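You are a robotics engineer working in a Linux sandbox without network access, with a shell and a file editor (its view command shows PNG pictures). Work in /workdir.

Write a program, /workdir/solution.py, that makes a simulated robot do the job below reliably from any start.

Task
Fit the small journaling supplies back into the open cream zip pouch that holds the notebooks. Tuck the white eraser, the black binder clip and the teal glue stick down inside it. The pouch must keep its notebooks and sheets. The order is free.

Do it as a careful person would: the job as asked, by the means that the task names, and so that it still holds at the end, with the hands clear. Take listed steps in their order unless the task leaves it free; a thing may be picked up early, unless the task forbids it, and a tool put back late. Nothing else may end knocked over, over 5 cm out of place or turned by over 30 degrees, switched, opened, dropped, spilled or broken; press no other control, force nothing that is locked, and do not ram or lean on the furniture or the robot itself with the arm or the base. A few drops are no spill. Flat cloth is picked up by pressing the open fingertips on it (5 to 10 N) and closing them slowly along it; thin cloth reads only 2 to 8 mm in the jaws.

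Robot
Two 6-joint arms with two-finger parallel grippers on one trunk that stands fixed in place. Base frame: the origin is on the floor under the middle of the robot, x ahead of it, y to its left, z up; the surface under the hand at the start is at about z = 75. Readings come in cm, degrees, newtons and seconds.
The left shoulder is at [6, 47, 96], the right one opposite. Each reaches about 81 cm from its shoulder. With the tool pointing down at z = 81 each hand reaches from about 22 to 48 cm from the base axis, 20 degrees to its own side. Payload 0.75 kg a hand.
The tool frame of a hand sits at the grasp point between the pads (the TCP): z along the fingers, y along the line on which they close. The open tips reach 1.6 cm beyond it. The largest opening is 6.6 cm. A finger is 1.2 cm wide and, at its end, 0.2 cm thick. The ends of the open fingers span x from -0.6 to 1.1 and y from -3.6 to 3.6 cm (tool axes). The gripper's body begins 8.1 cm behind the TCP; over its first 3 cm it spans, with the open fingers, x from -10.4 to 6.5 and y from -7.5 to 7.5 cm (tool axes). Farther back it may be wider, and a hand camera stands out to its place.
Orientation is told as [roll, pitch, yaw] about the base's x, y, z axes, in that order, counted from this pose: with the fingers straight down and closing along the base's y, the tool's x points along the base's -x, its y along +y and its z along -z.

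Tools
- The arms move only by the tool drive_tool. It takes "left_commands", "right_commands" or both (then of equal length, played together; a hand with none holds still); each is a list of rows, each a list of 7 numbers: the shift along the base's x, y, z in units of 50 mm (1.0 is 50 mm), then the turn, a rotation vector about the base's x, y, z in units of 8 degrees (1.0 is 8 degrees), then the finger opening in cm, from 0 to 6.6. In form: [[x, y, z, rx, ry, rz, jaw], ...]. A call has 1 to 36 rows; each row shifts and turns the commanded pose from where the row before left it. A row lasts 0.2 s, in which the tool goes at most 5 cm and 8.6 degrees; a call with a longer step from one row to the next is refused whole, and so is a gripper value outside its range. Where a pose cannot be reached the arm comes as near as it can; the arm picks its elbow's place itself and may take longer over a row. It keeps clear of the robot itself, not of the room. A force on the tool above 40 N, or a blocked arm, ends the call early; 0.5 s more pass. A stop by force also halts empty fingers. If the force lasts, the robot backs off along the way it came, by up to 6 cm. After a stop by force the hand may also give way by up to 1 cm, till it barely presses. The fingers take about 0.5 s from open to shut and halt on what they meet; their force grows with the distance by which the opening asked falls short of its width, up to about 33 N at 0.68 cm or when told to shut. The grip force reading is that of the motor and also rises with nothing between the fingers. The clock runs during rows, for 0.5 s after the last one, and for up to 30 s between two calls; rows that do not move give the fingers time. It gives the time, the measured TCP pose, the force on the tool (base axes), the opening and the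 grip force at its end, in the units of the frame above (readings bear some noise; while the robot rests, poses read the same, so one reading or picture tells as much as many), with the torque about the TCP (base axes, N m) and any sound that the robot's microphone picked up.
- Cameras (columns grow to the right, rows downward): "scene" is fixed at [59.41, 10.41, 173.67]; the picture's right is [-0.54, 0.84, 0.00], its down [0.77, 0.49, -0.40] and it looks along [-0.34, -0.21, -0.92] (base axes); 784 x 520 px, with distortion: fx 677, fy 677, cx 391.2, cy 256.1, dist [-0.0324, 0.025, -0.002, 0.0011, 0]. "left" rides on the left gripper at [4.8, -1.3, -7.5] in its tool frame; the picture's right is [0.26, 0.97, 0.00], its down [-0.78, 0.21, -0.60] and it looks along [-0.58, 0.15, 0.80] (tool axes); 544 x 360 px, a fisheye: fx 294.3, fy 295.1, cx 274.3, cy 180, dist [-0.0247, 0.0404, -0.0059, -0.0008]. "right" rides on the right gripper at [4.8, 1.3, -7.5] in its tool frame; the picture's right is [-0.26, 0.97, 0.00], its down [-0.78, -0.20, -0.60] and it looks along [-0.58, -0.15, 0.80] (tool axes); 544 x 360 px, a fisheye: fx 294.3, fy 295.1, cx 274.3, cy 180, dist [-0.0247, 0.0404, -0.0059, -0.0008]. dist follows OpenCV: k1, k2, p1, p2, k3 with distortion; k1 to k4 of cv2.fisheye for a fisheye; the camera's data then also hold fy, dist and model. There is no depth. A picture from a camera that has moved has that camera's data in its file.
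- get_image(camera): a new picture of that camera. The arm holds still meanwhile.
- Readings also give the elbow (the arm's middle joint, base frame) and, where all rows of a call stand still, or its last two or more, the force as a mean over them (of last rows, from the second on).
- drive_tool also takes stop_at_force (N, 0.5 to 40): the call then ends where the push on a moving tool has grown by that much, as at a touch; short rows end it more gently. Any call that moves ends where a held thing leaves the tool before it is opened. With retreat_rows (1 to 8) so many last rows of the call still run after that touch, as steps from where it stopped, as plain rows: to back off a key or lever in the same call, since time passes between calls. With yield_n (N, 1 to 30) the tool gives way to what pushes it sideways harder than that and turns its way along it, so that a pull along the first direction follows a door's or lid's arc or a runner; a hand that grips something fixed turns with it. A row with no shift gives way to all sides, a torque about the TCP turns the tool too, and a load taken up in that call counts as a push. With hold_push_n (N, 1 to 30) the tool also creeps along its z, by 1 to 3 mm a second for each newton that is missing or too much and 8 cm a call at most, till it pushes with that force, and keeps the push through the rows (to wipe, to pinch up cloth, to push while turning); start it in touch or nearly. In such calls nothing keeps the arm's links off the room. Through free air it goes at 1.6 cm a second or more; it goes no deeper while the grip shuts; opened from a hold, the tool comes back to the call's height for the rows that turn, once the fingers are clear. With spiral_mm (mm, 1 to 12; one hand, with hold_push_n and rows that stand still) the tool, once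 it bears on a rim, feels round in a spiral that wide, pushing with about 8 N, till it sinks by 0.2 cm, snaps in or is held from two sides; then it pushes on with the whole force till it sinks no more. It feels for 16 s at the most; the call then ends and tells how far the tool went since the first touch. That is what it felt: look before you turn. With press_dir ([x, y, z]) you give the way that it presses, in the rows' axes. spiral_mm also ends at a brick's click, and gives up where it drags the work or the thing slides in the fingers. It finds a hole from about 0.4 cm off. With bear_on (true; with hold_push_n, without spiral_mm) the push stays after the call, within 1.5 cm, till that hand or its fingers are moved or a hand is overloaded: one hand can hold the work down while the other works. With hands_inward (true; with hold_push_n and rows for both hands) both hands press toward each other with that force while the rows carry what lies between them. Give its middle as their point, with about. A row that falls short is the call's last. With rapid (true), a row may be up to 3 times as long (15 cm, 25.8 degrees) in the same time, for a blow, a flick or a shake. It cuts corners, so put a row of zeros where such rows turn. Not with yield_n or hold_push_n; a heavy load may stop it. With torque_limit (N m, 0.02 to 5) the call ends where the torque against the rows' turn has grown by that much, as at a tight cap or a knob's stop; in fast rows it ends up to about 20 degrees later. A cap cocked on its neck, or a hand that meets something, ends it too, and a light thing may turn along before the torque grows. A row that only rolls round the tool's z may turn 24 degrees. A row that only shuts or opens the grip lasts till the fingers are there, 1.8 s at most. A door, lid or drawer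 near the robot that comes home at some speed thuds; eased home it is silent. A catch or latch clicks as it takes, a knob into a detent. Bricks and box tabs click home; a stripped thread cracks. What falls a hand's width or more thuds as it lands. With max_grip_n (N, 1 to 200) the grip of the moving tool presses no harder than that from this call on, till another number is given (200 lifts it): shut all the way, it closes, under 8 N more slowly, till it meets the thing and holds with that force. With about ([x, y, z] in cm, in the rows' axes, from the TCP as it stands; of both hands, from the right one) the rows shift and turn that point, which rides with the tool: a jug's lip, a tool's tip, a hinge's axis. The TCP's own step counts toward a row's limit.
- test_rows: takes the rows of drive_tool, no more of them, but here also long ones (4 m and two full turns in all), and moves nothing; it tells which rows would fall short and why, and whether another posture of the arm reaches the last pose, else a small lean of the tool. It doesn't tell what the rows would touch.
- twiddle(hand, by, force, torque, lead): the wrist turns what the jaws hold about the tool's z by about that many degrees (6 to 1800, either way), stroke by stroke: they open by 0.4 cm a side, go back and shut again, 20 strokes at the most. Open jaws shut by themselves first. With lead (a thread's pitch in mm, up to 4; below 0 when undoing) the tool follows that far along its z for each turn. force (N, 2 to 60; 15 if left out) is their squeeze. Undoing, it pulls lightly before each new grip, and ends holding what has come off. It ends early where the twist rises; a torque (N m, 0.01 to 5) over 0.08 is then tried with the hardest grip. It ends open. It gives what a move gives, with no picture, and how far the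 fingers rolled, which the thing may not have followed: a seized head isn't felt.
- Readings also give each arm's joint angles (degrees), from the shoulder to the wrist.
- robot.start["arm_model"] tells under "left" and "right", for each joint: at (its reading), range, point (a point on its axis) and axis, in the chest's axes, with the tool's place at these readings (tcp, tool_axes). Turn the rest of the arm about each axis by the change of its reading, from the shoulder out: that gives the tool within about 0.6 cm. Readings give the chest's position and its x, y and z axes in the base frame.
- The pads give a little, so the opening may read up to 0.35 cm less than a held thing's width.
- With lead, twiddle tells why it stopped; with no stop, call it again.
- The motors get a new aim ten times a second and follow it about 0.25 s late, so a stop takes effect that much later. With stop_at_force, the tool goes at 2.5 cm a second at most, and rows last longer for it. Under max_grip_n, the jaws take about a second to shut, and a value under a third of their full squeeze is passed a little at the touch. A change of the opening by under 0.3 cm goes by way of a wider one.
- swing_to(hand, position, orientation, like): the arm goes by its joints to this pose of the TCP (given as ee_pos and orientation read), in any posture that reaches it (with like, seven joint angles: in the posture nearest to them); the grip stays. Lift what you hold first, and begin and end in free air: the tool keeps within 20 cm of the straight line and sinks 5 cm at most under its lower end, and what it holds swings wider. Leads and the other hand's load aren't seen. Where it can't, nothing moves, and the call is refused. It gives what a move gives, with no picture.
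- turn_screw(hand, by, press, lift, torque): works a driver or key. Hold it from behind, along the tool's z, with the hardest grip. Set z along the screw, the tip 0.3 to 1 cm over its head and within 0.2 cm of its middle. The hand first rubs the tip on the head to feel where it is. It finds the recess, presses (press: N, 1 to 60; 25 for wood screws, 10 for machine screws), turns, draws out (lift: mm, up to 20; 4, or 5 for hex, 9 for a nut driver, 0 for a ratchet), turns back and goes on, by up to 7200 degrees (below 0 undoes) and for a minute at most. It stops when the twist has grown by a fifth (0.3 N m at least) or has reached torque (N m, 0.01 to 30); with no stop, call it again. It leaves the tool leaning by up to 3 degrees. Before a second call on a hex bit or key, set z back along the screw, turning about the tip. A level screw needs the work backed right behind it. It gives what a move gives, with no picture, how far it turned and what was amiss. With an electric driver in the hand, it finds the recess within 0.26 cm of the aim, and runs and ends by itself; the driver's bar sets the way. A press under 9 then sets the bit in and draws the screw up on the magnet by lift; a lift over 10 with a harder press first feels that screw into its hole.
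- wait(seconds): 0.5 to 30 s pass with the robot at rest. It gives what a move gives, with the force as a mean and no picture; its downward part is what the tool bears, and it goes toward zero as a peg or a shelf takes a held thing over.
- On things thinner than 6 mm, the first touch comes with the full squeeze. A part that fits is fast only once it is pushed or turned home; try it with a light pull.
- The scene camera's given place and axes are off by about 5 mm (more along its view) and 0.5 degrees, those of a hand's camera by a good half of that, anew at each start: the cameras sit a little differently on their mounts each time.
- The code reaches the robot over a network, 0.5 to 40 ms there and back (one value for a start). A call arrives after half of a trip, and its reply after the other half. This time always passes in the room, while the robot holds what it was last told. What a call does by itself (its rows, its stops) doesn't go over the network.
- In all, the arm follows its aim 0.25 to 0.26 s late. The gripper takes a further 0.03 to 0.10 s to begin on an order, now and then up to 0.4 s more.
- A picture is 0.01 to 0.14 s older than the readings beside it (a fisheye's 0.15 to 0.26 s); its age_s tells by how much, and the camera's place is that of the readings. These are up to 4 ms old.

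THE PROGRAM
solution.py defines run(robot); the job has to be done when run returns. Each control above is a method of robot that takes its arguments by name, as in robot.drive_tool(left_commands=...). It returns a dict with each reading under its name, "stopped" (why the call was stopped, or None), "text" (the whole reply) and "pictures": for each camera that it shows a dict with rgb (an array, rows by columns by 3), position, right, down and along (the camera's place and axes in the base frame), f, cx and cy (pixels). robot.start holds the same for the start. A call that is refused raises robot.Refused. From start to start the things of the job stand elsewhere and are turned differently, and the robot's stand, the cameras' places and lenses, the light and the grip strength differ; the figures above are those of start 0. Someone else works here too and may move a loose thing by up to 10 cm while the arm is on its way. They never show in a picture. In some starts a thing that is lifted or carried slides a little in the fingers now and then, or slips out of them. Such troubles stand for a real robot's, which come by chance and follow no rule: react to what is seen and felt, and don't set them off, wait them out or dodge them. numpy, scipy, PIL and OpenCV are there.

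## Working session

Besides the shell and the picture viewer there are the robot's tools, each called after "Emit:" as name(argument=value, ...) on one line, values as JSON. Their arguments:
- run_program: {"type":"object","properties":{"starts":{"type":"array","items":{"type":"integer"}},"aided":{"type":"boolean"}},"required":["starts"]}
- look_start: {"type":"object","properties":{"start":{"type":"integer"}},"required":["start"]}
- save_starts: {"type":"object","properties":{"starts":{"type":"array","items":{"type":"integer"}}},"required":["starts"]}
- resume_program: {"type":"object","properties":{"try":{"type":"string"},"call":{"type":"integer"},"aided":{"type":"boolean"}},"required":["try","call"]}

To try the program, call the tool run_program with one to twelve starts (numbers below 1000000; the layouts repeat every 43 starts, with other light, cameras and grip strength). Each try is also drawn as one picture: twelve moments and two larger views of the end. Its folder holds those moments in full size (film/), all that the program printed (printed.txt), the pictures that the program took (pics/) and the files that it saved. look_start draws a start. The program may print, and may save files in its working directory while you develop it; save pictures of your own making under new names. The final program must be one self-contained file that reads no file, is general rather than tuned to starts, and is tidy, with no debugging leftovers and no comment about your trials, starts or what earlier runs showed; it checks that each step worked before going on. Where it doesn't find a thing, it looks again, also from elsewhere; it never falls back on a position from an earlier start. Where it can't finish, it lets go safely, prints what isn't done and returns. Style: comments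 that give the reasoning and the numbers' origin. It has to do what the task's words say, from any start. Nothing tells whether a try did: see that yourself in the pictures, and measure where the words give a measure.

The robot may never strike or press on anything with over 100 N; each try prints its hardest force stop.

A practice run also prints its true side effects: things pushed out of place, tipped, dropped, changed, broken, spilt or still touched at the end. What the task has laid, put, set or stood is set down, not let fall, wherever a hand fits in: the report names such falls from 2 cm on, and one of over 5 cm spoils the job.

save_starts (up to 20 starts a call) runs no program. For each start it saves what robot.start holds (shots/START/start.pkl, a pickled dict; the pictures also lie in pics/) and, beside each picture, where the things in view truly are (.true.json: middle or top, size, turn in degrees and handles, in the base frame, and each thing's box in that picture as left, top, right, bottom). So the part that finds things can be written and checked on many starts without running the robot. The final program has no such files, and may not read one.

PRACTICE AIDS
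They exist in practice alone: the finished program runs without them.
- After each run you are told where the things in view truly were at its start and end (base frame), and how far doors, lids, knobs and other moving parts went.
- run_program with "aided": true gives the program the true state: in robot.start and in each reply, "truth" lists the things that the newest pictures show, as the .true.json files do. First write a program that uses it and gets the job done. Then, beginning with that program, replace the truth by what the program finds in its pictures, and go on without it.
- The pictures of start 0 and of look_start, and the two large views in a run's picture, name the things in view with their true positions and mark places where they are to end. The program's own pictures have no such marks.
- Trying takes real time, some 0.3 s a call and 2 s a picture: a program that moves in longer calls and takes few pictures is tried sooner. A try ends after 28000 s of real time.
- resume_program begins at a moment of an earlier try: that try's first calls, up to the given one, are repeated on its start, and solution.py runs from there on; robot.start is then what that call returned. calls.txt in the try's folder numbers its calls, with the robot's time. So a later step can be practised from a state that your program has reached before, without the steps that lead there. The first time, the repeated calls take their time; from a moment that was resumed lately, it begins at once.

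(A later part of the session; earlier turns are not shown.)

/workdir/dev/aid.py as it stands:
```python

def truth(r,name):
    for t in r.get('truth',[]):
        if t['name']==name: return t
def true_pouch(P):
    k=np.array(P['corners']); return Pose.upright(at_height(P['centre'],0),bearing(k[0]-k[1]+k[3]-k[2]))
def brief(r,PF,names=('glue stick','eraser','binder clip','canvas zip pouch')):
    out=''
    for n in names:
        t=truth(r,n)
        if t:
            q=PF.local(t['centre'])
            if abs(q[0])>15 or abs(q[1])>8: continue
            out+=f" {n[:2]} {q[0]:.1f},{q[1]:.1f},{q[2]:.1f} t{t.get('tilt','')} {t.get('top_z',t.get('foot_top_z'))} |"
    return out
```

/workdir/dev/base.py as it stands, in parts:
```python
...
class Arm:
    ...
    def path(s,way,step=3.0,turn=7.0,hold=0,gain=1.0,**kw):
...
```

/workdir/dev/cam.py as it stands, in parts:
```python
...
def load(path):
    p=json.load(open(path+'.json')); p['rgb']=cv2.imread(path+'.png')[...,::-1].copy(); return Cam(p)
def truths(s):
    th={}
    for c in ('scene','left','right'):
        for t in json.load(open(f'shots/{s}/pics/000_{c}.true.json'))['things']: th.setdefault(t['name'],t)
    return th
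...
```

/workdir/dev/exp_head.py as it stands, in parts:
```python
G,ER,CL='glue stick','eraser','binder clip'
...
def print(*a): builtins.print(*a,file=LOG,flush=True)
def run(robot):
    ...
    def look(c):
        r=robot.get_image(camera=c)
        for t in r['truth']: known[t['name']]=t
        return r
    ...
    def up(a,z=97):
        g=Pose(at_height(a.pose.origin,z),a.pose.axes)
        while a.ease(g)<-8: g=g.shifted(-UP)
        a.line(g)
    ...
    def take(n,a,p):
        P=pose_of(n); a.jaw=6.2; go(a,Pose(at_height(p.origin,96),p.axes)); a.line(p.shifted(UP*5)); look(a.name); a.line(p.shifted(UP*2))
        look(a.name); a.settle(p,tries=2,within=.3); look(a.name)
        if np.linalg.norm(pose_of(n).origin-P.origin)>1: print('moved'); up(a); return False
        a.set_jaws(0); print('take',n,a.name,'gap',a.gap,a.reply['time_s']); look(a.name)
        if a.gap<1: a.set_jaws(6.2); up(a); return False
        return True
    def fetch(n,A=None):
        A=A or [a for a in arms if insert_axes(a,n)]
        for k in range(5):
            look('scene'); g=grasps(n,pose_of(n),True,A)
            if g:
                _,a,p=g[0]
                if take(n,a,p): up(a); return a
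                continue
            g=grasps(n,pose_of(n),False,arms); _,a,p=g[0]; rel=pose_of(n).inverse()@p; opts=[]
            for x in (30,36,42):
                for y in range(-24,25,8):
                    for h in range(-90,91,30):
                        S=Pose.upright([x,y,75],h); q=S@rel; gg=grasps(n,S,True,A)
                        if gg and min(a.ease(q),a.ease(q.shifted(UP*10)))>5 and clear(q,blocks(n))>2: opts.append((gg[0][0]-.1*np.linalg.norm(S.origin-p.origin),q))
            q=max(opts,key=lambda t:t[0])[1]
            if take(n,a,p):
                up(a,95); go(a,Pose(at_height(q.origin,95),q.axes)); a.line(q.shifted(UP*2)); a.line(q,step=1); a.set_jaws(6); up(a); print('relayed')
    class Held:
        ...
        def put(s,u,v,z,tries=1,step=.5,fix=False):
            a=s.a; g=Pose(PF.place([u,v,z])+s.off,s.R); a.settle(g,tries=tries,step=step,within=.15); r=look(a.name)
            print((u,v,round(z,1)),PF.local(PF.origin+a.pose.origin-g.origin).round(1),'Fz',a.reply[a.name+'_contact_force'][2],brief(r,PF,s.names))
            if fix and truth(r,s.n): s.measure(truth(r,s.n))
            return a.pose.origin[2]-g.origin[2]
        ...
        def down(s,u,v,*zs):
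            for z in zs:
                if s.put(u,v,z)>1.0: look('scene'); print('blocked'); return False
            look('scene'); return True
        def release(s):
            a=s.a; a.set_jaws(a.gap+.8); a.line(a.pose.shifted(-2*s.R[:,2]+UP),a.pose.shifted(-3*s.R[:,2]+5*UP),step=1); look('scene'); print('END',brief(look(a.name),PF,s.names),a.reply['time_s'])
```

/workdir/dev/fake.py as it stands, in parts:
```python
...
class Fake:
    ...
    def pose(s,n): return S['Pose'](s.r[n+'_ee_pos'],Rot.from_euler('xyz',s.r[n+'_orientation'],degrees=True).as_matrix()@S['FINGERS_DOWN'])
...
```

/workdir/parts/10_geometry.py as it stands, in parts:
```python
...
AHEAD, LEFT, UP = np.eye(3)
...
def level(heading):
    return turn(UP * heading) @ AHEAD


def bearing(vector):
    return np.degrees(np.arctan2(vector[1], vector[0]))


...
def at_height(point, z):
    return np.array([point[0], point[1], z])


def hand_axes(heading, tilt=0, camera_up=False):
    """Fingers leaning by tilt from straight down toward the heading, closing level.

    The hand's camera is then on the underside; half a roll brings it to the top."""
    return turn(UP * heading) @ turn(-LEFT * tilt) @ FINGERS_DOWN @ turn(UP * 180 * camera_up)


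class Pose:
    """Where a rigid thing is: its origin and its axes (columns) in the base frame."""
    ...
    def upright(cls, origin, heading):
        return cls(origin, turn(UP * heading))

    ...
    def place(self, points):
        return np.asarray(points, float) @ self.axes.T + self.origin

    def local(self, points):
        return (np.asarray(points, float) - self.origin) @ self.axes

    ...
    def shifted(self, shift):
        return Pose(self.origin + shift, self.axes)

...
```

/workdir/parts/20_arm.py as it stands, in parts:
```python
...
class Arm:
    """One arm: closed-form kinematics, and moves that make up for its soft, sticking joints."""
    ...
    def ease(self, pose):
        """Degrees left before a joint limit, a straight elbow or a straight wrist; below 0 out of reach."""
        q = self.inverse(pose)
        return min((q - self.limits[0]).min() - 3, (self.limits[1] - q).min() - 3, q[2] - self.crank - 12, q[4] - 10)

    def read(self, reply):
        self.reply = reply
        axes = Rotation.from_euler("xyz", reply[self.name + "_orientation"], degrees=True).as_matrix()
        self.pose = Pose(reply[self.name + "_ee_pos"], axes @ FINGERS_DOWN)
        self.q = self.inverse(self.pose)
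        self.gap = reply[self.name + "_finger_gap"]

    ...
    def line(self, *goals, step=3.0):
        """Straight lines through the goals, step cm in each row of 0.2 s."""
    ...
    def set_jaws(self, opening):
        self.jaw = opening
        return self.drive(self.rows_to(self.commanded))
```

View /workdir/view/m.png

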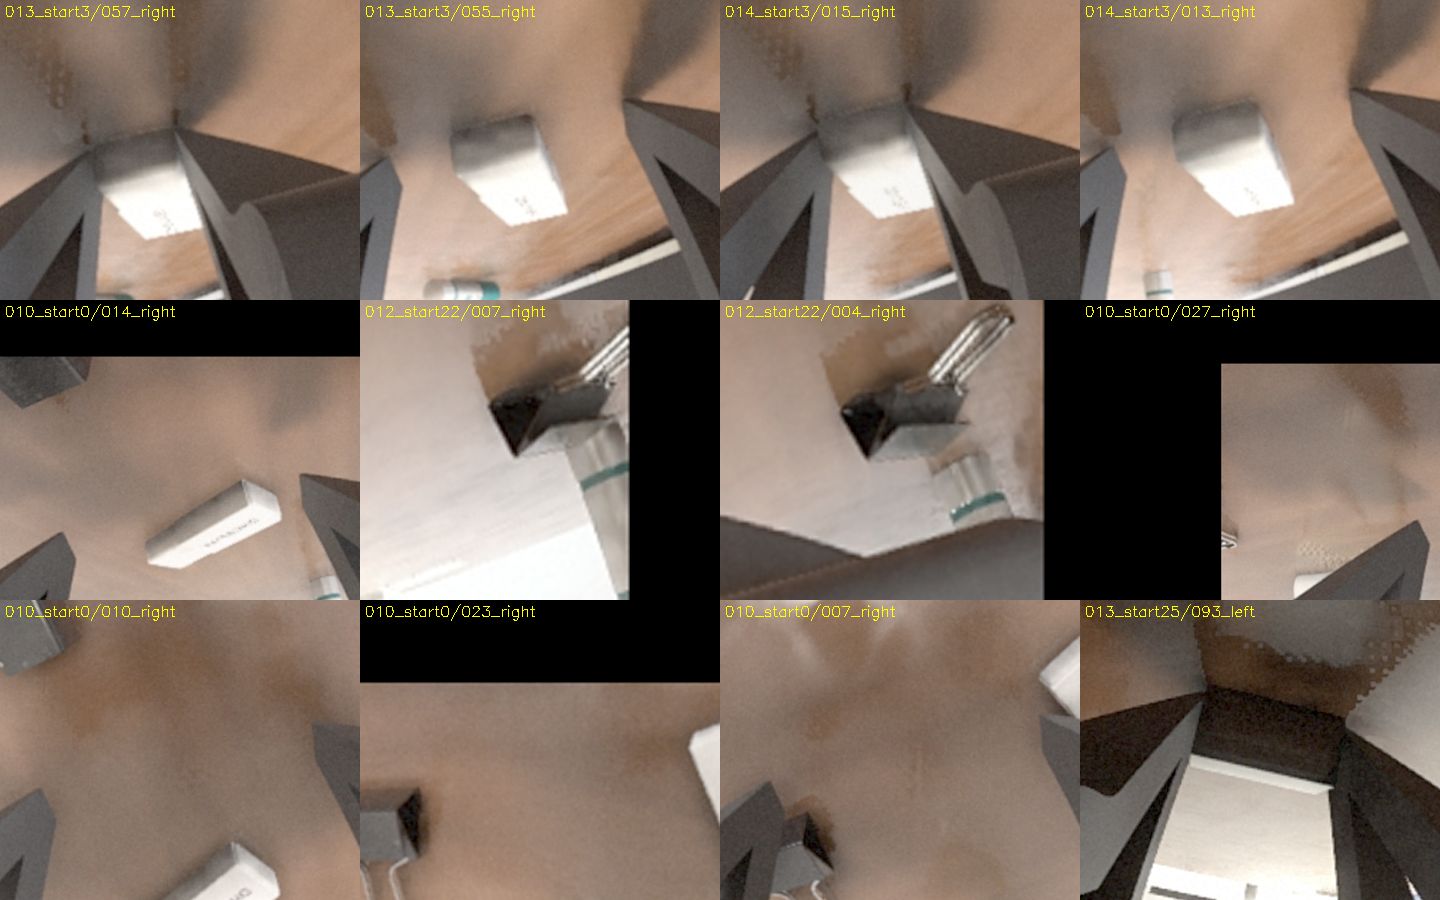

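```bash
cd /workdir && python - <<'E'
s=open('dev/exp_head.py').read()
s=s.replace("if take(n,a,p): up(a); return a\n","""if take(n,a,p.shifted(-UP*.3*k+level(bearing(p.axes[:,2]))*.3*k)):
                    up(a); look(a.name); look('scene')
                    if known[n]['centre'][2]>85: return a
                    print('not lifted'); a.set_jaws(6.2)
""")
open('dev/exp_head.py','w').write(s)
open('dev/exp3.py','w').write('''
    mode={(39.2,2.4):'RM',(24.8,11.2):'LM',(46.7,18.6):'gLM',(32.2,-20.8):'RG',(36.3,-0.7):'gRM'}[tuple(known[ER]['centre'][:2])]; print(mode)
    A=arms[:1] if 'L' in mode else arms[1:]
    books=('canvas zip pouch','yellow notebook','grey notebook','white memo book')
    def glue():
        H=Held(G,fetch(G)); H.put(-5.5,.2,87,2,1.5,True); H.put(-5.5,.2,86.6); H.put(-8.7,.2,86.5)
        if H.down(-8.7,.2,85,82.5,79): H.release()
    def push(H,n,z):
        a=H.a; t=known[n]; a.set_jaws(0); top=at_height(t['centre'],t['centre'][2]+H.L/2)
        R=hand_axes(bearing(H.h),30,True); back=-R[:,2]*1.4
        a.line(Pose(top+back+UP*3,R)); look(a.name)
        for zz in np.arange(top[2]-.5,z-1,-.8):
            g=Pose(at_height(top,zz)+back,R); a.line(g,step=.5); r=look(a.name); lag=a.pose.origin[2]-g.origin[2]
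            print(' push',round(zz,1),round(lag,1),brief(r,PF,H.names))
            if lag>1.2: break
        a.line(a.pose.shifted(UP*7)); print('PUSHED',brief(look(a.name),PF,H.names)); look('scene')
    if 'g' in mode: glue()
    side=1 if 'M' in mode else -1; face=.72 if side>0 else -.55
    a=fetch(CL,A); H=Held(CL,a,88,50); H.names=(CL,)+books; f=-.6*(H.h@PF.axes[:,1])
    H.put(1.5,face+side*.8+f,87.3,2,1.5,True); H.put(1.5,face+side*.8+f,85.9,2); ok=False
    for d in (-.1,.2,.45,-.4):
        H.put(1.5,face+side*d+f,85.9)
        if H.put(1.5,face+side*d+f,84.3)<.8: ok=True; break
        H.put(1.5,face+side*d+f,85.9)
    if not ok: return
    H.down(1.5,face+side*d+f,83.2,82.3,81.4); H.release(); push(H,CL,85.5)
    a=fetch(ER,A); H=Held(ER,a,88,50); H.names=(CL,ER)+books
    face=PF.local(known['yellow notebook']['centre'])[1]+side*.65+np.sin(np.radians(known['yellow notebook']['tilt']-90))*5
    H.put(-2.2,face+side*1.2,87.3,2,1.5,True); H.put(-2.2,face+side*1.2,85.9,2); H.put(-2.2,face+side*.5,85.9)
    if H.down(-2.2,face+side*.5,84.5,83,81.8,81): H.release(); push(H,ER,86.5)
    else: return
    if 'g' not in mode: glue()
''')
E
cat parts/10_geometry.py parts/20_arm.py dev/aid.py dev/exp_head.py dev/exp3.py > solution.py; python dev/fake.py 3 7 9 14 25 | sort | uniq -c | head -20
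```

```text
      3    HARD left [ 21.  69.  11.  48.  85. 107.]
      1    HARD left [ 21.  70.  11.  48.  84. 107.]
      3    HARD left [ 22.  68.  11.  48.  85. 108.]
      1    HARD left [ 22.  69.  11.  48.  84. 108.]
      6    HARD left [ 22.  70.  11.  48.  83. 107.]
      2    HARD left [ 22.  71.  11.  48.  82. 106.]
      5    HARD left [ 22.  71.  11.  48.  83. 107.]
     17    HARD left [ 22.  72.  11.  48.  82. 106.]
      1    HARD left [ 23.  68.  11.  41.  86. 110.]
      1    HARD left [ 23.  69.  11.  47.  83. 108.]
      5    HARD left [ 23.  69.  11.  47.  83. 109.]
      2    HARD left [ 23.  70.  11.  47.  82. 108.]
      2    HARD left [ 23.  70.  11.  47.  83. 108.]
      5    HARD left [ 23.  70.  11.  48.  82. 108.]
      1    HARD left [ 23.  70.  11.  48.  83. 108.]
      4    HARD left [ 23.  72.  11.  48.  81. 106.]
      1    HARD left [ 23.  72.  11.  48.  82. 106.]
      6    HARD left [ 23.  72.  11.  48.  82. 107.]
      1    HARD left [ 23.  73.  11.  48.  80. 105.]
      1    HARD left [ 23.  73.  11.  48.  81. 105.]
```

```bash
cd /workdir && cat > dev/reach.py <<'E'
import sys,runpy,pickle; sys.path.insert(0,'dev')
from cam import *
exec(open('parts/10_geometry.py').read()+open('parts/20_arm.py').read())
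class R: start=pickle.load(open('shots/0/start.pkl','rb'))
arms=[Arm(R,'left'),Arm(R,'right')]
L=sorted({(*truths(s)['canvas zip pouch']['centre'][:2],37 if s in(26,35,41) else -8) for s in range(43)})
for x,y,yaw in L:
    PF=Pose.upright([x,y,0],yaw); out=f'{x},{y},{yaw}'
    for a in arms:
        out+=' '+a.name[0]+':'
        for u in (-3.5,0):
          for hd in (90,80,70):
            h=yaw-a.side*hd
            out+=' %3d'%min(a.ease(Pose(PF.place([u,1,z])-1.3*level(h),hand_axes(h,50,True))) for z in (87,95))
          out+=' |'
    print(out)
E
python dev/reach.py
```

```text
40.8,47.1,37 l:  32  26  21 |  39  33  28 | r: -12 -12 -12 | -12 -12 -12 |
57.1,-15.5,-8 l: -12 -12 -12 | -12 -12 -12 | r:  29  29  18 |  23  27  21 |
57.1,-5.5,-8 l: -12   6  13 | -12 -12  -9 | r:  21  23  13 |  15  20  17 |
57.1,-0.5,-8 l:   7  14  19 | -12   3  12 | r:  15  19  12 |   8  14  17 |
57.1,4.5,-8 l:  14  20  24 |  -1  12  18 | r:   7  12  15 | -12   2   9 |
58.4,29.4,37 l:  23  13   4 |  26  16   6 | r: -12 -12 -12 | -12 -12 -12 |
58.4,36.5,37 l:  30  21  12 |  33  23  13 | r: -12 -12 -12 | -12 -12 -12 |
62.1,-5.5,-8 l: -12 -12 -12 | -12 -12 -12 | r:  11  16  19 | -12   9  14 |
62.1,-0.5,-8 l: -12 -12   9 | -12 -12 -12 | r: -12   9  14 | -12 -12   6 |
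62.1,4.5,-8 l: -12   9  15 | -12 -12   6 | r: -12 -12   0 | -12 -12 -12 |
67.1,-15.5,-8 l: -12 -12 -12 | -12 -12 -12 | r:   8  15  20 | -12   6  13 |
67.1,-5.5,-8 l: -12 -12 -12 | -12 -12 -12 | r: -12  -3   9 | -12 -12 -12 |
```

```bash
cd /workdir && python - <<'E'
s=open('dev/exp3.py').read()
s=s.replace("{(39.2,2.4):'RM',(24.8,11.2):'LM',(46.7,18.6):'gLM',(32.2,-20.8):'RG',(36.3,-0.7):'gRM'}","{(38.0,-8.5):'RM',(24.3,8.4):'LM',(32.2,-20.8):'RG',(36.3,-0.7):'gRM'}")
s=s.replace("(1.5,","(0,").replace("(-2.2,","(-3.4,").replace(",88,50)",",84,50)").replace("hand_axes(bearing(H.h),30,True)","hand_axes(bearing(H.h),45,True)")
open('dev/exp3.py','w').write(s)
E
cat parts/10_geometry.py parts/20_arm.py dev/aid.py dev/exp_head.py dev/exp3.py > solution.py; python dev/fake.py 3 22 28 14 | uniq -c | head -20
```

```text
      1 == 3
      1 Error KeyError('yellow notebook') 392
      1 cpu 0.1
      1 == 22
      1 cpu 0.8
      1 == 28
      1 cpu 0.6
      1 == 14
      1 cpu 0.3
```

Emit:
run_program(starts=[3,22,28,14], aided=true)

```text
start 3: the program ran to its end; ended at 154 s after 171 calls; force stops 2, the hardest at 40 N; side effects: none; picture: runs/015_start3/film.png
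truly, at the start (base frame, cm): glue stick middle [34.6, 3.3, 79.8], turned 26.0 degrees; canvas zip pouch middle [57.1, -5.5, 80.8]; eraser middle [32.2, -20.8, 75.6], turned -65.0 degrees; binder clip middle [35.0, -42.1, 75.8], turned 72.0 degrees; index card middle [39.8, 61.0, 75.0], its own corners [[36.1, 66.2, 75.0], [36.1, 55.7, 75.0], [43.5, 55.7, 75.0], [43.5, 66.2, 75.0]], 100% lying open; chipboard card middle [55.0, 48.0, 75.1], turned -86.0 degrees; sketch pad middle [51.0, 64.0, 75.4], turned -90.0 degrees; rubber stamp middle [69.5, 45.0, 78.9], turned -82.0 degrees; ink pad middle [71.0, 56.5, 75.8], turned -90.0 degrees; pen middle [46.0, -32.1, 76.0], turned -142.0 degrees; mesh pen pouch middle [48.2, -33.5, 76.5]; brush pen middle [48.7, -32.7, 76.1], turned 43.0 degrees; highlighter middle [50.9, -33.7, 76.5], turned 43.0 degrees; pink sticker book cover middle [49.4, -28.4, 75.5], turned to -0.0 degrees (shut 0.0, open 180.0); rubber stamp middle [76.0, 45.5, 78.9], turned -96.0 degrees; pink sticker book middle [49.3, -28.3, 75.2], turned -45.0 degrees
truly, at the end (base frame, cm): glue stick middle [40.0, -0.9, 76.3], turned 66.0 degrees; canvas zip pouch middle [57.2, -5.2, 80.7]; eraser middle [51.6, -5.2, 77.1], turned 169.0 degrees; binder clip middle [58.6, -6.3, 81.0], turned 176.0 degrees; sticker sheet middle [56.3, -8.2, 80.7], its own corners [[50.5, -7.8, 75.1], [62.1, -8.5, 75.1], [62.1, -8.5, 86.2], [50.5, -7.8, 86.2]], 9% lying open; sticker sheet middle [56.4, -8.1, 80.5], its own corners [[50.3, -7.7, 75.1], [62.4, -8.5, 75.1], [62.4, -8.5, 85.9], [50.3, -7.7, 85.9]], 8% lying open; yellow notebook cover middle [58.0, -3.9, 80.6], turned to -0.0 degrees (shut 0.0, open 180.0); grey notebook cover middle [56.9, -6.5, 80.3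], turned to -0.0 degrees (shut 0.0, open 180.0); yellow notebook middle [57.9, -4.6, 80.8], turned 80.0 degrees; white memo book middle [57.9, -3.2, 80.3], turned 80.0 degrees; grey notebook middle [56.9, -7.3, 80.2], turned 85.0 degrees; white memo book cover middle [58.0, -2.6, 80.3], turned to 0.2 degrees (shut 0.0, open 180.0); black sticker album middle [57.9, -2.4, 79.9], turned 80.0 degrees; pouch zip slider middle [66.3, -5.9, 86.9], turned 174.0 degrees; zip pull middle [66.1, -7.0, 86.3], turned to 25.0 degrees (shut 0.0, open 25.0); key ring middle [66.1, -7.8, 84.8], turned to -13.7 degrees (shut 0.0, open 120.0)
truly, parts that move: pink sticker book cover turns from 0 (shut) to 180 (open) degrees: -0 at the start, -0 to -0 on the way, -0 at the end; yellow notebook cover turns from 0 (shut) to 180 (open) degrees: 0 at the start, 0 to 0 on the way, -0 at the end; grey notebook cover turns from 0 (shut) to 180 (open) degrees: -0 at the start, -0 to -0 on the way, -0 at the end; white memo book cover turns from 0 (shut) to 180 (open) degrees: -0 at the start, -0 to 0.2 on the way, 0.2 at the end; zip pull turns from 0 (shut) to 25 (open) degrees: -5.5 at the start, -6.9 to 25 on the way, 25 at the end; lobster clasp turns from 0 (shut) to 110 (open) degrees: -1.4 at the start, -13.4 to -1.4 on the way, -6.7 at the end; black sticker album cover turns from 0 (shut) to 180 (open) degrees: -0 at the start, -0 to -0 on the way, -0 at the end; key ring turns from 0 (shut) to 120 (open) degrees: -3.5 at the start, -30 to -0.2 on the way, -13.7 at the end

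start 22: the program ran to its end; ended at 135 s after 126 calls; force stops 0; side effects: grey notebook was pushed out of place; sticker album was pushed out of place; memo book was pushed out of place; yellow notebook was pushed out of place; pouch was pushed out of place; sticker sheet was pushed out of place; picture: runs/015_start22/film.png
truly, at the start (base frame, cm): glue stick middle [26.8, 17.7, 79.8], turned -149.0 degrees; canvas zip pouch middle [57.1, -5.5, 80.8]; eraser middle [38.0, -8.5, 75.6], turned -121.0 degrees; binder clip middle [27.7, 5.2, 75.8], turned 131.0 degrees; sticker sheet middle [56.3, -8.0, 80.7], its own corners [[50.5, -7.3, 75.1], [62.0, -8.9, 75.1], [62.1, -8.5, 86.2], [50.6, -7.0, 86.2]], 10% lying open; sticker sheet middle [56.3, -7.8, 80.5], its own corners [[50.2, -7.1, 75.1], [62.3, -8.7, 75.1], [62.4, -8.5, 85.9], [50.3, -6.9, 85.9]], 10% lying open; kraft card middle [56.6, -8.2, 80.7], its own corners [[52.2, -7.8, 75.1], [61.1, -8.9, 75.1], [61.1, -8.5, 86.3], [52.2, -7.4, 86.3]], 12% lying open; grey notebook middle [57.0, -7.0, 80.2], turned 83.0 degrees; grey notebook cover middle [57.1, -6.2, 80.3], turned to -0.0 degrees (shut 0.0, open 180.0); yellow notebook middle [57.7, -5.6, 80.8], turned 82.0 degrees; yellow notebook cover middle [57.8, -4.9, 80.7], turned to 0.0 degrees (shut 0.0, open 180.0); pen middle [46.0, -32.1, 76.0], turned -142.0 degrees; pink sticker book cover middle [49.4, -28.4, 75.5], turned to -0.0 degrees (shut 0.0, open 180.0); white memo book middle [57.9, -4.0, 80.3], turned -90.0 degrees; pink sticker book middle [49.3, -28.3, 75.2], turned -45.0 degrees; white memo book cover middle [58.0, -3.3, 80.4], turned to -0.0 degrees (shut 0.0, open 180.0)
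truly, at the end (base frame, cm): glue stick middle [26.8, 17.7, 79.8], turned -149.0 degrees; canvas zip pouch middle [58.4, 2.4, 78.0]; eraser middle [55.7, 8.9, 90.3], turned -47.0 degrees; binder clip middle [54.1, 1.5, 80.1], turned -92.0 degrees; key ring middle [68.8, 5.7, 78.9], turned to 16.3 degrees (shut 0.0, open 120.0); zip pull middle [68.7, 7.1, 78.3], turned to 25.0 degrees (shut 0.0, open 25.0); paper scrap middle [64.9, 9.6, 75.0], its own corners [[64.2, 10.0, 75.0], [65.3, 8.8, 75.0], [65.6, 9.2, 75.0], [64.6, 10.4, 75.0]], 100% lying open; lobster clasp middle [69.6, 3.8, 78.1], turned to 41.1 degrees (shut 0.0, open 110.0); chain link middle [71.2, 1.7, 76.7], turned to -12.6 degrees (shut 0.0, open 110.0); jump ring middle [71.2, 0.6, 76.5], turned to -73.2 degrees (shut 0.0, open 110.0); acrylic charm middle [70.3, -3.6, 75.8], turned to -9.3 degrees (shut 0.0, open 120.0); black journal cover middle [82.4, 15.5, 80.7], turned to 1.0 degrees (shut 0.0, open 180.0); flowered planner strap middle [86.2, 13.0, 87.8], turned to -0.0 degrees (shut 0.0, open 90.0); black journal middle [83.6, 15.5, 80.5], turned -80.0 degrees; flowered planner cover middle [85.8, 13.0, 82.1], turned to 0.0 degrees (shut 0.0, open 180.0); canvas tote bag middle [86.8, 12.4, 83.4]
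truly, parts that move: grey notebook cover turns from 0 (shut) to 180 (open) degrees: -0 at the start, -0 to -0 on the way, -0 at the end; yellow notebook cover turns from 0 (shut) to 180 (open) degrees: 0 at the start, 0 to 0 on the way, -0 at the end; pink sticker book cover turns from 0 (shut) to 180 (open) degrees: -0 at the start, -0 to -0 on the way, -0 at the end; white memo book cover turns from 0 (shut) to 180 (open) degrees: -0 at the start, -0 to -0 on the way, -0 at the end; zip pull turns from 0 (shut) to 25 (open) degrees: -5.5 at the start, -5.5 to 25 on the way, 25 at the end; key ring turns from 0 (shut) to 120 (open) degrees: -3.5 at the start, -38 to 16.3 on the way, 16.3 at the end; lobster clasp turns from 0 (shut) to 110 (open) degrees: -1.4 at the start, -1.4 to 41.1 on the way, 41.1 at the end; black sticker album cover turns from 0 (shut) to 180 (open) degrees: -0 at the start, -0 to 0.4 on the way, 0.4 at the end

start 28: the program ran to its end; ended at 156 s after 157 calls; force stops 0; side effects: none; picture: runs/015_start28/film.png
truly, at the start (base frame, cm): glue stick middle [44.3, 38.4, 79.8], turned -56.0 degrees; canvas zip pouch middle [57.1, 4.5, 80.8]; eraser middle [24.3, 8.4, 75.6], turned -148.0 degrees; binder clip middle [37.3, -3.4, 75.8], turned 101.0 degrees; sticker sheet middle [56.3, 2.1, 80.7], its own corners [[50.5, 2.7, 75.1], [62.0, 1.1, 75.1], [62.1, 1.5, 86.2], [50.6, 3.0, 86.2]], 10% lying open; sticker sheet middle [56.3, 2.2, 80.5], its own corners [[50.2, 2.9, 75.1], [62.3, 1.3, 75.1], [62.4, 1.5, 85.9], [50.3, 3.1, 85.9]], 10% lying open; kraft card middle [56.6, 1.8, 80.7], its own corners [[52.2, 2.2, 75.1], [61.1, 1.1, 75.1], [61.1, 1.5, 86.3], [52.2, 2.6, 86.3]], 12% lying open; pen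 middle [46.0, -22.1, 76.0], turned -142.0 degrees; grey notebook middle [57.0, 3.0, 80.2], turned 83.0 degrees; pink sticker book cover middle [49.4, -18.4, 75.5], turned to -0.0 degrees (shut 0.0, open 180.0); grey notebook cover middle [57.2, 3.8, 80.3], turned to -0.0 degrees (shut 0.0, open 180.0); pink sticker book middle [49.3, -18.3, 75.2], turned -45.0 degrees; yellow notebook middle [57.7, 4.4, 80.8], turned 82.0 degrees; yellow notebook cover middle [57.8, 5.1, 80.7], turned to 0.0 degrees (shut 0.0, open 180.0); mesh pen pouch middle [48.2, -23.5, 76.5]; brush pen middle [48.7, -22.7, 76.1], turned 43.0 degrees
truly, at the end (base frame, cm): glue stick middle [41.0, 15.8, 76.3], turned 147.0 degrees; canvas zip pouch middle [57.4, 4.5, 80.7]; eraser middle [54.4, 5.5, 78.2], turned 105.0 degrees; binder clip middle [58.4, 5.7, 78.2], turned -6.0 degrees; sticker sheet middle [56.4, 1.4, 80.7], its own corners [[50.7, 2.1, 75.1], [62.2, 1.0, 75.1], [62.2, 0.8, 86.2], [50.7, 1.8, 86.2]], 12% lying open; sticker sheet middle [56.5, 1.5, 80.5], its own corners [[50.4, 2.1, 75.1], [62.6, 1.1, 75.1], [62.5, 0.9, 85.9], [50.4, 2.0, 85.9]], 10% lying open; kraft card middle [56.7, 1.2, 80.7], its own corners [[52.3, 1.9, 75.1], [61.2, 0.9, 75.1], [61.2, 0.7, 86.3], [52.3, 1.5, 86.3]], 16% lying open; yellow notebook cover middle [57.9, 4.3, 80.7], turned to -0.0 degrees (shut 0.0, open 180.0); grey notebook cover middle [57.2, 3.1, 80.3], turned to -0.0 degrees (shut 0.0, open 180.0); yellow notebook middle [57.8, 3.6, 80.8], turned -93.0 degrees; white memo book middle [57.8, 6.7, 80.3], turned 81.0 degrees; grey notebook middle [57.2, 2.3, 80.2], turned -100.0 degrees; white memo book cover middle [57.9, 7.4, 80.3], turned to -0.0 degrees (shut 0.0, open 180.0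); black sticker album middle [58.3, 7.5, 79.9], turned 79.0 degrees; black sticker album cover middle [58.3, 7.8, 79.9], turned to 0.3 degrees (shut 0.0, open 180.0); pouch zip slider middle [66.0, 3.8, 87.0], turned 177.0 degrees
truly, parts that move: pink sticker book cover turns from 0 (shut) to 180 (open) degrees: -0 at the start, -0 to -0 on the way, -0 at the end; grey notebook cover turns from 0 (shut) to 180 (open) degrees: -0 at the start, -0 to -0 on the way, -0 at the end; yellow notebook cover turns from 0 (shut) to 180 (open) degrees: 0 at the start, 0 to 0 on the way, -0 at the end; white memo book cover turns from 0 (shut) to 180 (open) degrees: -0 at the start, -0 to 2.2 on the way, -0 at the end; black sticker album cover turns from 0 (shut) to 180 (open) degrees: -0 at the start, -0 to 0.3 on the way, 0.3 at the end; zip pull turns from 0 (shut) to 25 (open) degrees: -5.5 at the start, -8.6 to 25 on the way, 25 at the end; key ring turns from 0 (shut) to 120 (open) degrees: -3.5 at the start, -27.4 to -3.4 on the way, -27.2 at the end

start 14: the program ran to its end; ended at 121 s after 122 calls; force stops 0; side effects: sticker album was pushed out of place; memo book was pushed out of place; grey notebook was pushed out of place; yellow notebook was pushed out of place; pouch was pushed out of place; sticker sheet was pushed out of place; picture: runs/015_start14/film.png
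truly, at the start (base frame, cm): glue stick middle [30.0, 20.8, 79.8], turned -174.0 degrees; canvas zip pouch middle [57.1, -5.5, 80.8]; eraser middle [36.3, -0.7, 75.6], turned -151.0 degrees; binder clip middle [31.4, -25.8, 75.8], turned 80.0 degrees; sticker sheet middle [56.3, -7.9, 80.7], its own corners [[50.5, -7.3, 75.1], [62.0, -8.9, 75.1], [62.1, -8.5, 86.2], [50.6, -7.0, 86.2]], 10% lying open; white memo book cover middle [58.0, -3.3, 80.4], turned to -0.0 degrees (shut 0.0, open 180.0); sticker sheet middle [56.3, -7.8, 80.5], its own corners [[50.2, -7.1, 75.1], [62.3, -8.7, 75.1], [62.4, -8.5, 85.9], [50.3, -6.9, 85.9]], 10% lying open; black sticker album cover middle [57.9, -2.8, 80.0], turned to -0.0 degrees (shut 0.0, open 180.0); kraft card middle [56.6, -8.2, 80.7], its own corners [[52.2, -7.8, 75.1], [61.1, -8.9, 75.1], [61.1, -8.5, 86.3], [52.2, -7.4, 86.3]], 12% lying open; black sticker album middle [57.9, -3.0, 79.9], turned -97.0 degrees; white memo book middle [57.9, -3.9, 80.3], turned -90.0 degrees; yellow notebook cover middle [57.8, -4.9, 80.7], turned to 0.0 degrees (shut 0.0, open 180.0); grey notebook cover middle [57.2, -6.2, 80.3], turned to -0.0 degrees (shut 0.0, open 180.0); yellow notebook middle [57.7, -5.6, 80.8], turned 82.0 degrees; grey notebook middle [57.0, -7.0, 80.2], turned 83.0 degrees; pen middle [46.0, -32.1, 76.0], turned -142.0 degrees
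truly, at the end (base frame, cm): glue stick middle [50.2, 4.3, 76.5], turned 171.0 degrees; canvas zip pouch middle [58.1, 2.6, 77.8]; eraser middle [54.6, 8.8, 88.2], turned -45.0 degrees; binder clip middle [58.1, -11.5, 75.8], turned -175.0 degrees; kraft card middle [57.8, 2.8, 80.0], its own corners [[52.7, -2.3, 79.9], [61.6, -3.3, 80.0], [62.8, 7.8, 80.0], [53.9, 8.8, 80.0]], 100% lying open; sticker sheet middle [57.3, 2.7, 79.9], its own corners [[50.8, -2.0, 79.9], [62.3, -3.6, 79.9], [63.8, 7.4, 79.9], [52.4, 9.0, 79.9]], 100% lying open; sticker sheet middle [57.5, 2.8, 79.8], its own corners [[50.5, -1.2, 79.8], [62.4, -3.6, 79.8], [64.6, 6.9, 79.9], [52.6, 9.3, 79.9]], 100% lying open; grey notebook middle [58.4, 2.8, 79.1], turned 81.0 degrees; yellow notebook middle [59.3, 3.3, 77.7], turned 81.0 degrees; yellow notebook cover middle [59.3, 3.2, 77.0], turned to -0.0 degrees (shut 0.0, open 180.0); white memo book middle [58.6, 2.2, 76.3], turned 83.0 degrees; white memo book cover middle [58.6, 2.3, 75.6], turned to -0.0 degrees (shut 0.0, open 180.0); black sticker album middle [58.8, 2.6, 75.4], turned 83.0 degrees; key ring middle [68.4, 6.5, 79.1], turned to 22.9 degrees (shut 0.0, open 120.0); zip pull middle [68.3, 7.9, 78.5], turned to 21.9 degrees (shut 0.0, open 25.0); pouch zip slider middle [68.1, 8.1, 77.2], turned -180.0 degrees
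truly, parts that move: white memo book cover turns from 0 (shut) to 180 (open) degrees: -0 at the start, -0 to -0 on the way, -0 at the end; black sticker album cover turns from 0 (shut) to 180 (open) degrees: -0 at the start, -0 to -0 on the way, -0 at the end; yellow notebook cover turns from 0 (shut) to 180 (open) degrees: 0 at the start, 0 to 0 on the way, -0 at the end; grey notebook cover turns from 0 (shut) to 180 (open) degrees: -0 at the start, -0 to -0 on the way, -0 at the end; zip pull turns from 0 (shut) to 25 (open) degrees: -5.5 at the start, -5.5 to 25 on the way, 21.9 at the end; key ring turns from 0 (shut) to 120 (open) degrees: -3.5 at the start, -20.4 to 23 on the way, 22.9 at the end; pink sticker book cover turns from 0 (shut) to 180 (open) degrees: -0 at the start, -0 to -0 on the way, -0 at the end; lobster clasp turns from 0 (shut) to 110 (open) degrees: -2.9 at the start, -7.4 to 45.8 on the way, 45.8 at the end
```

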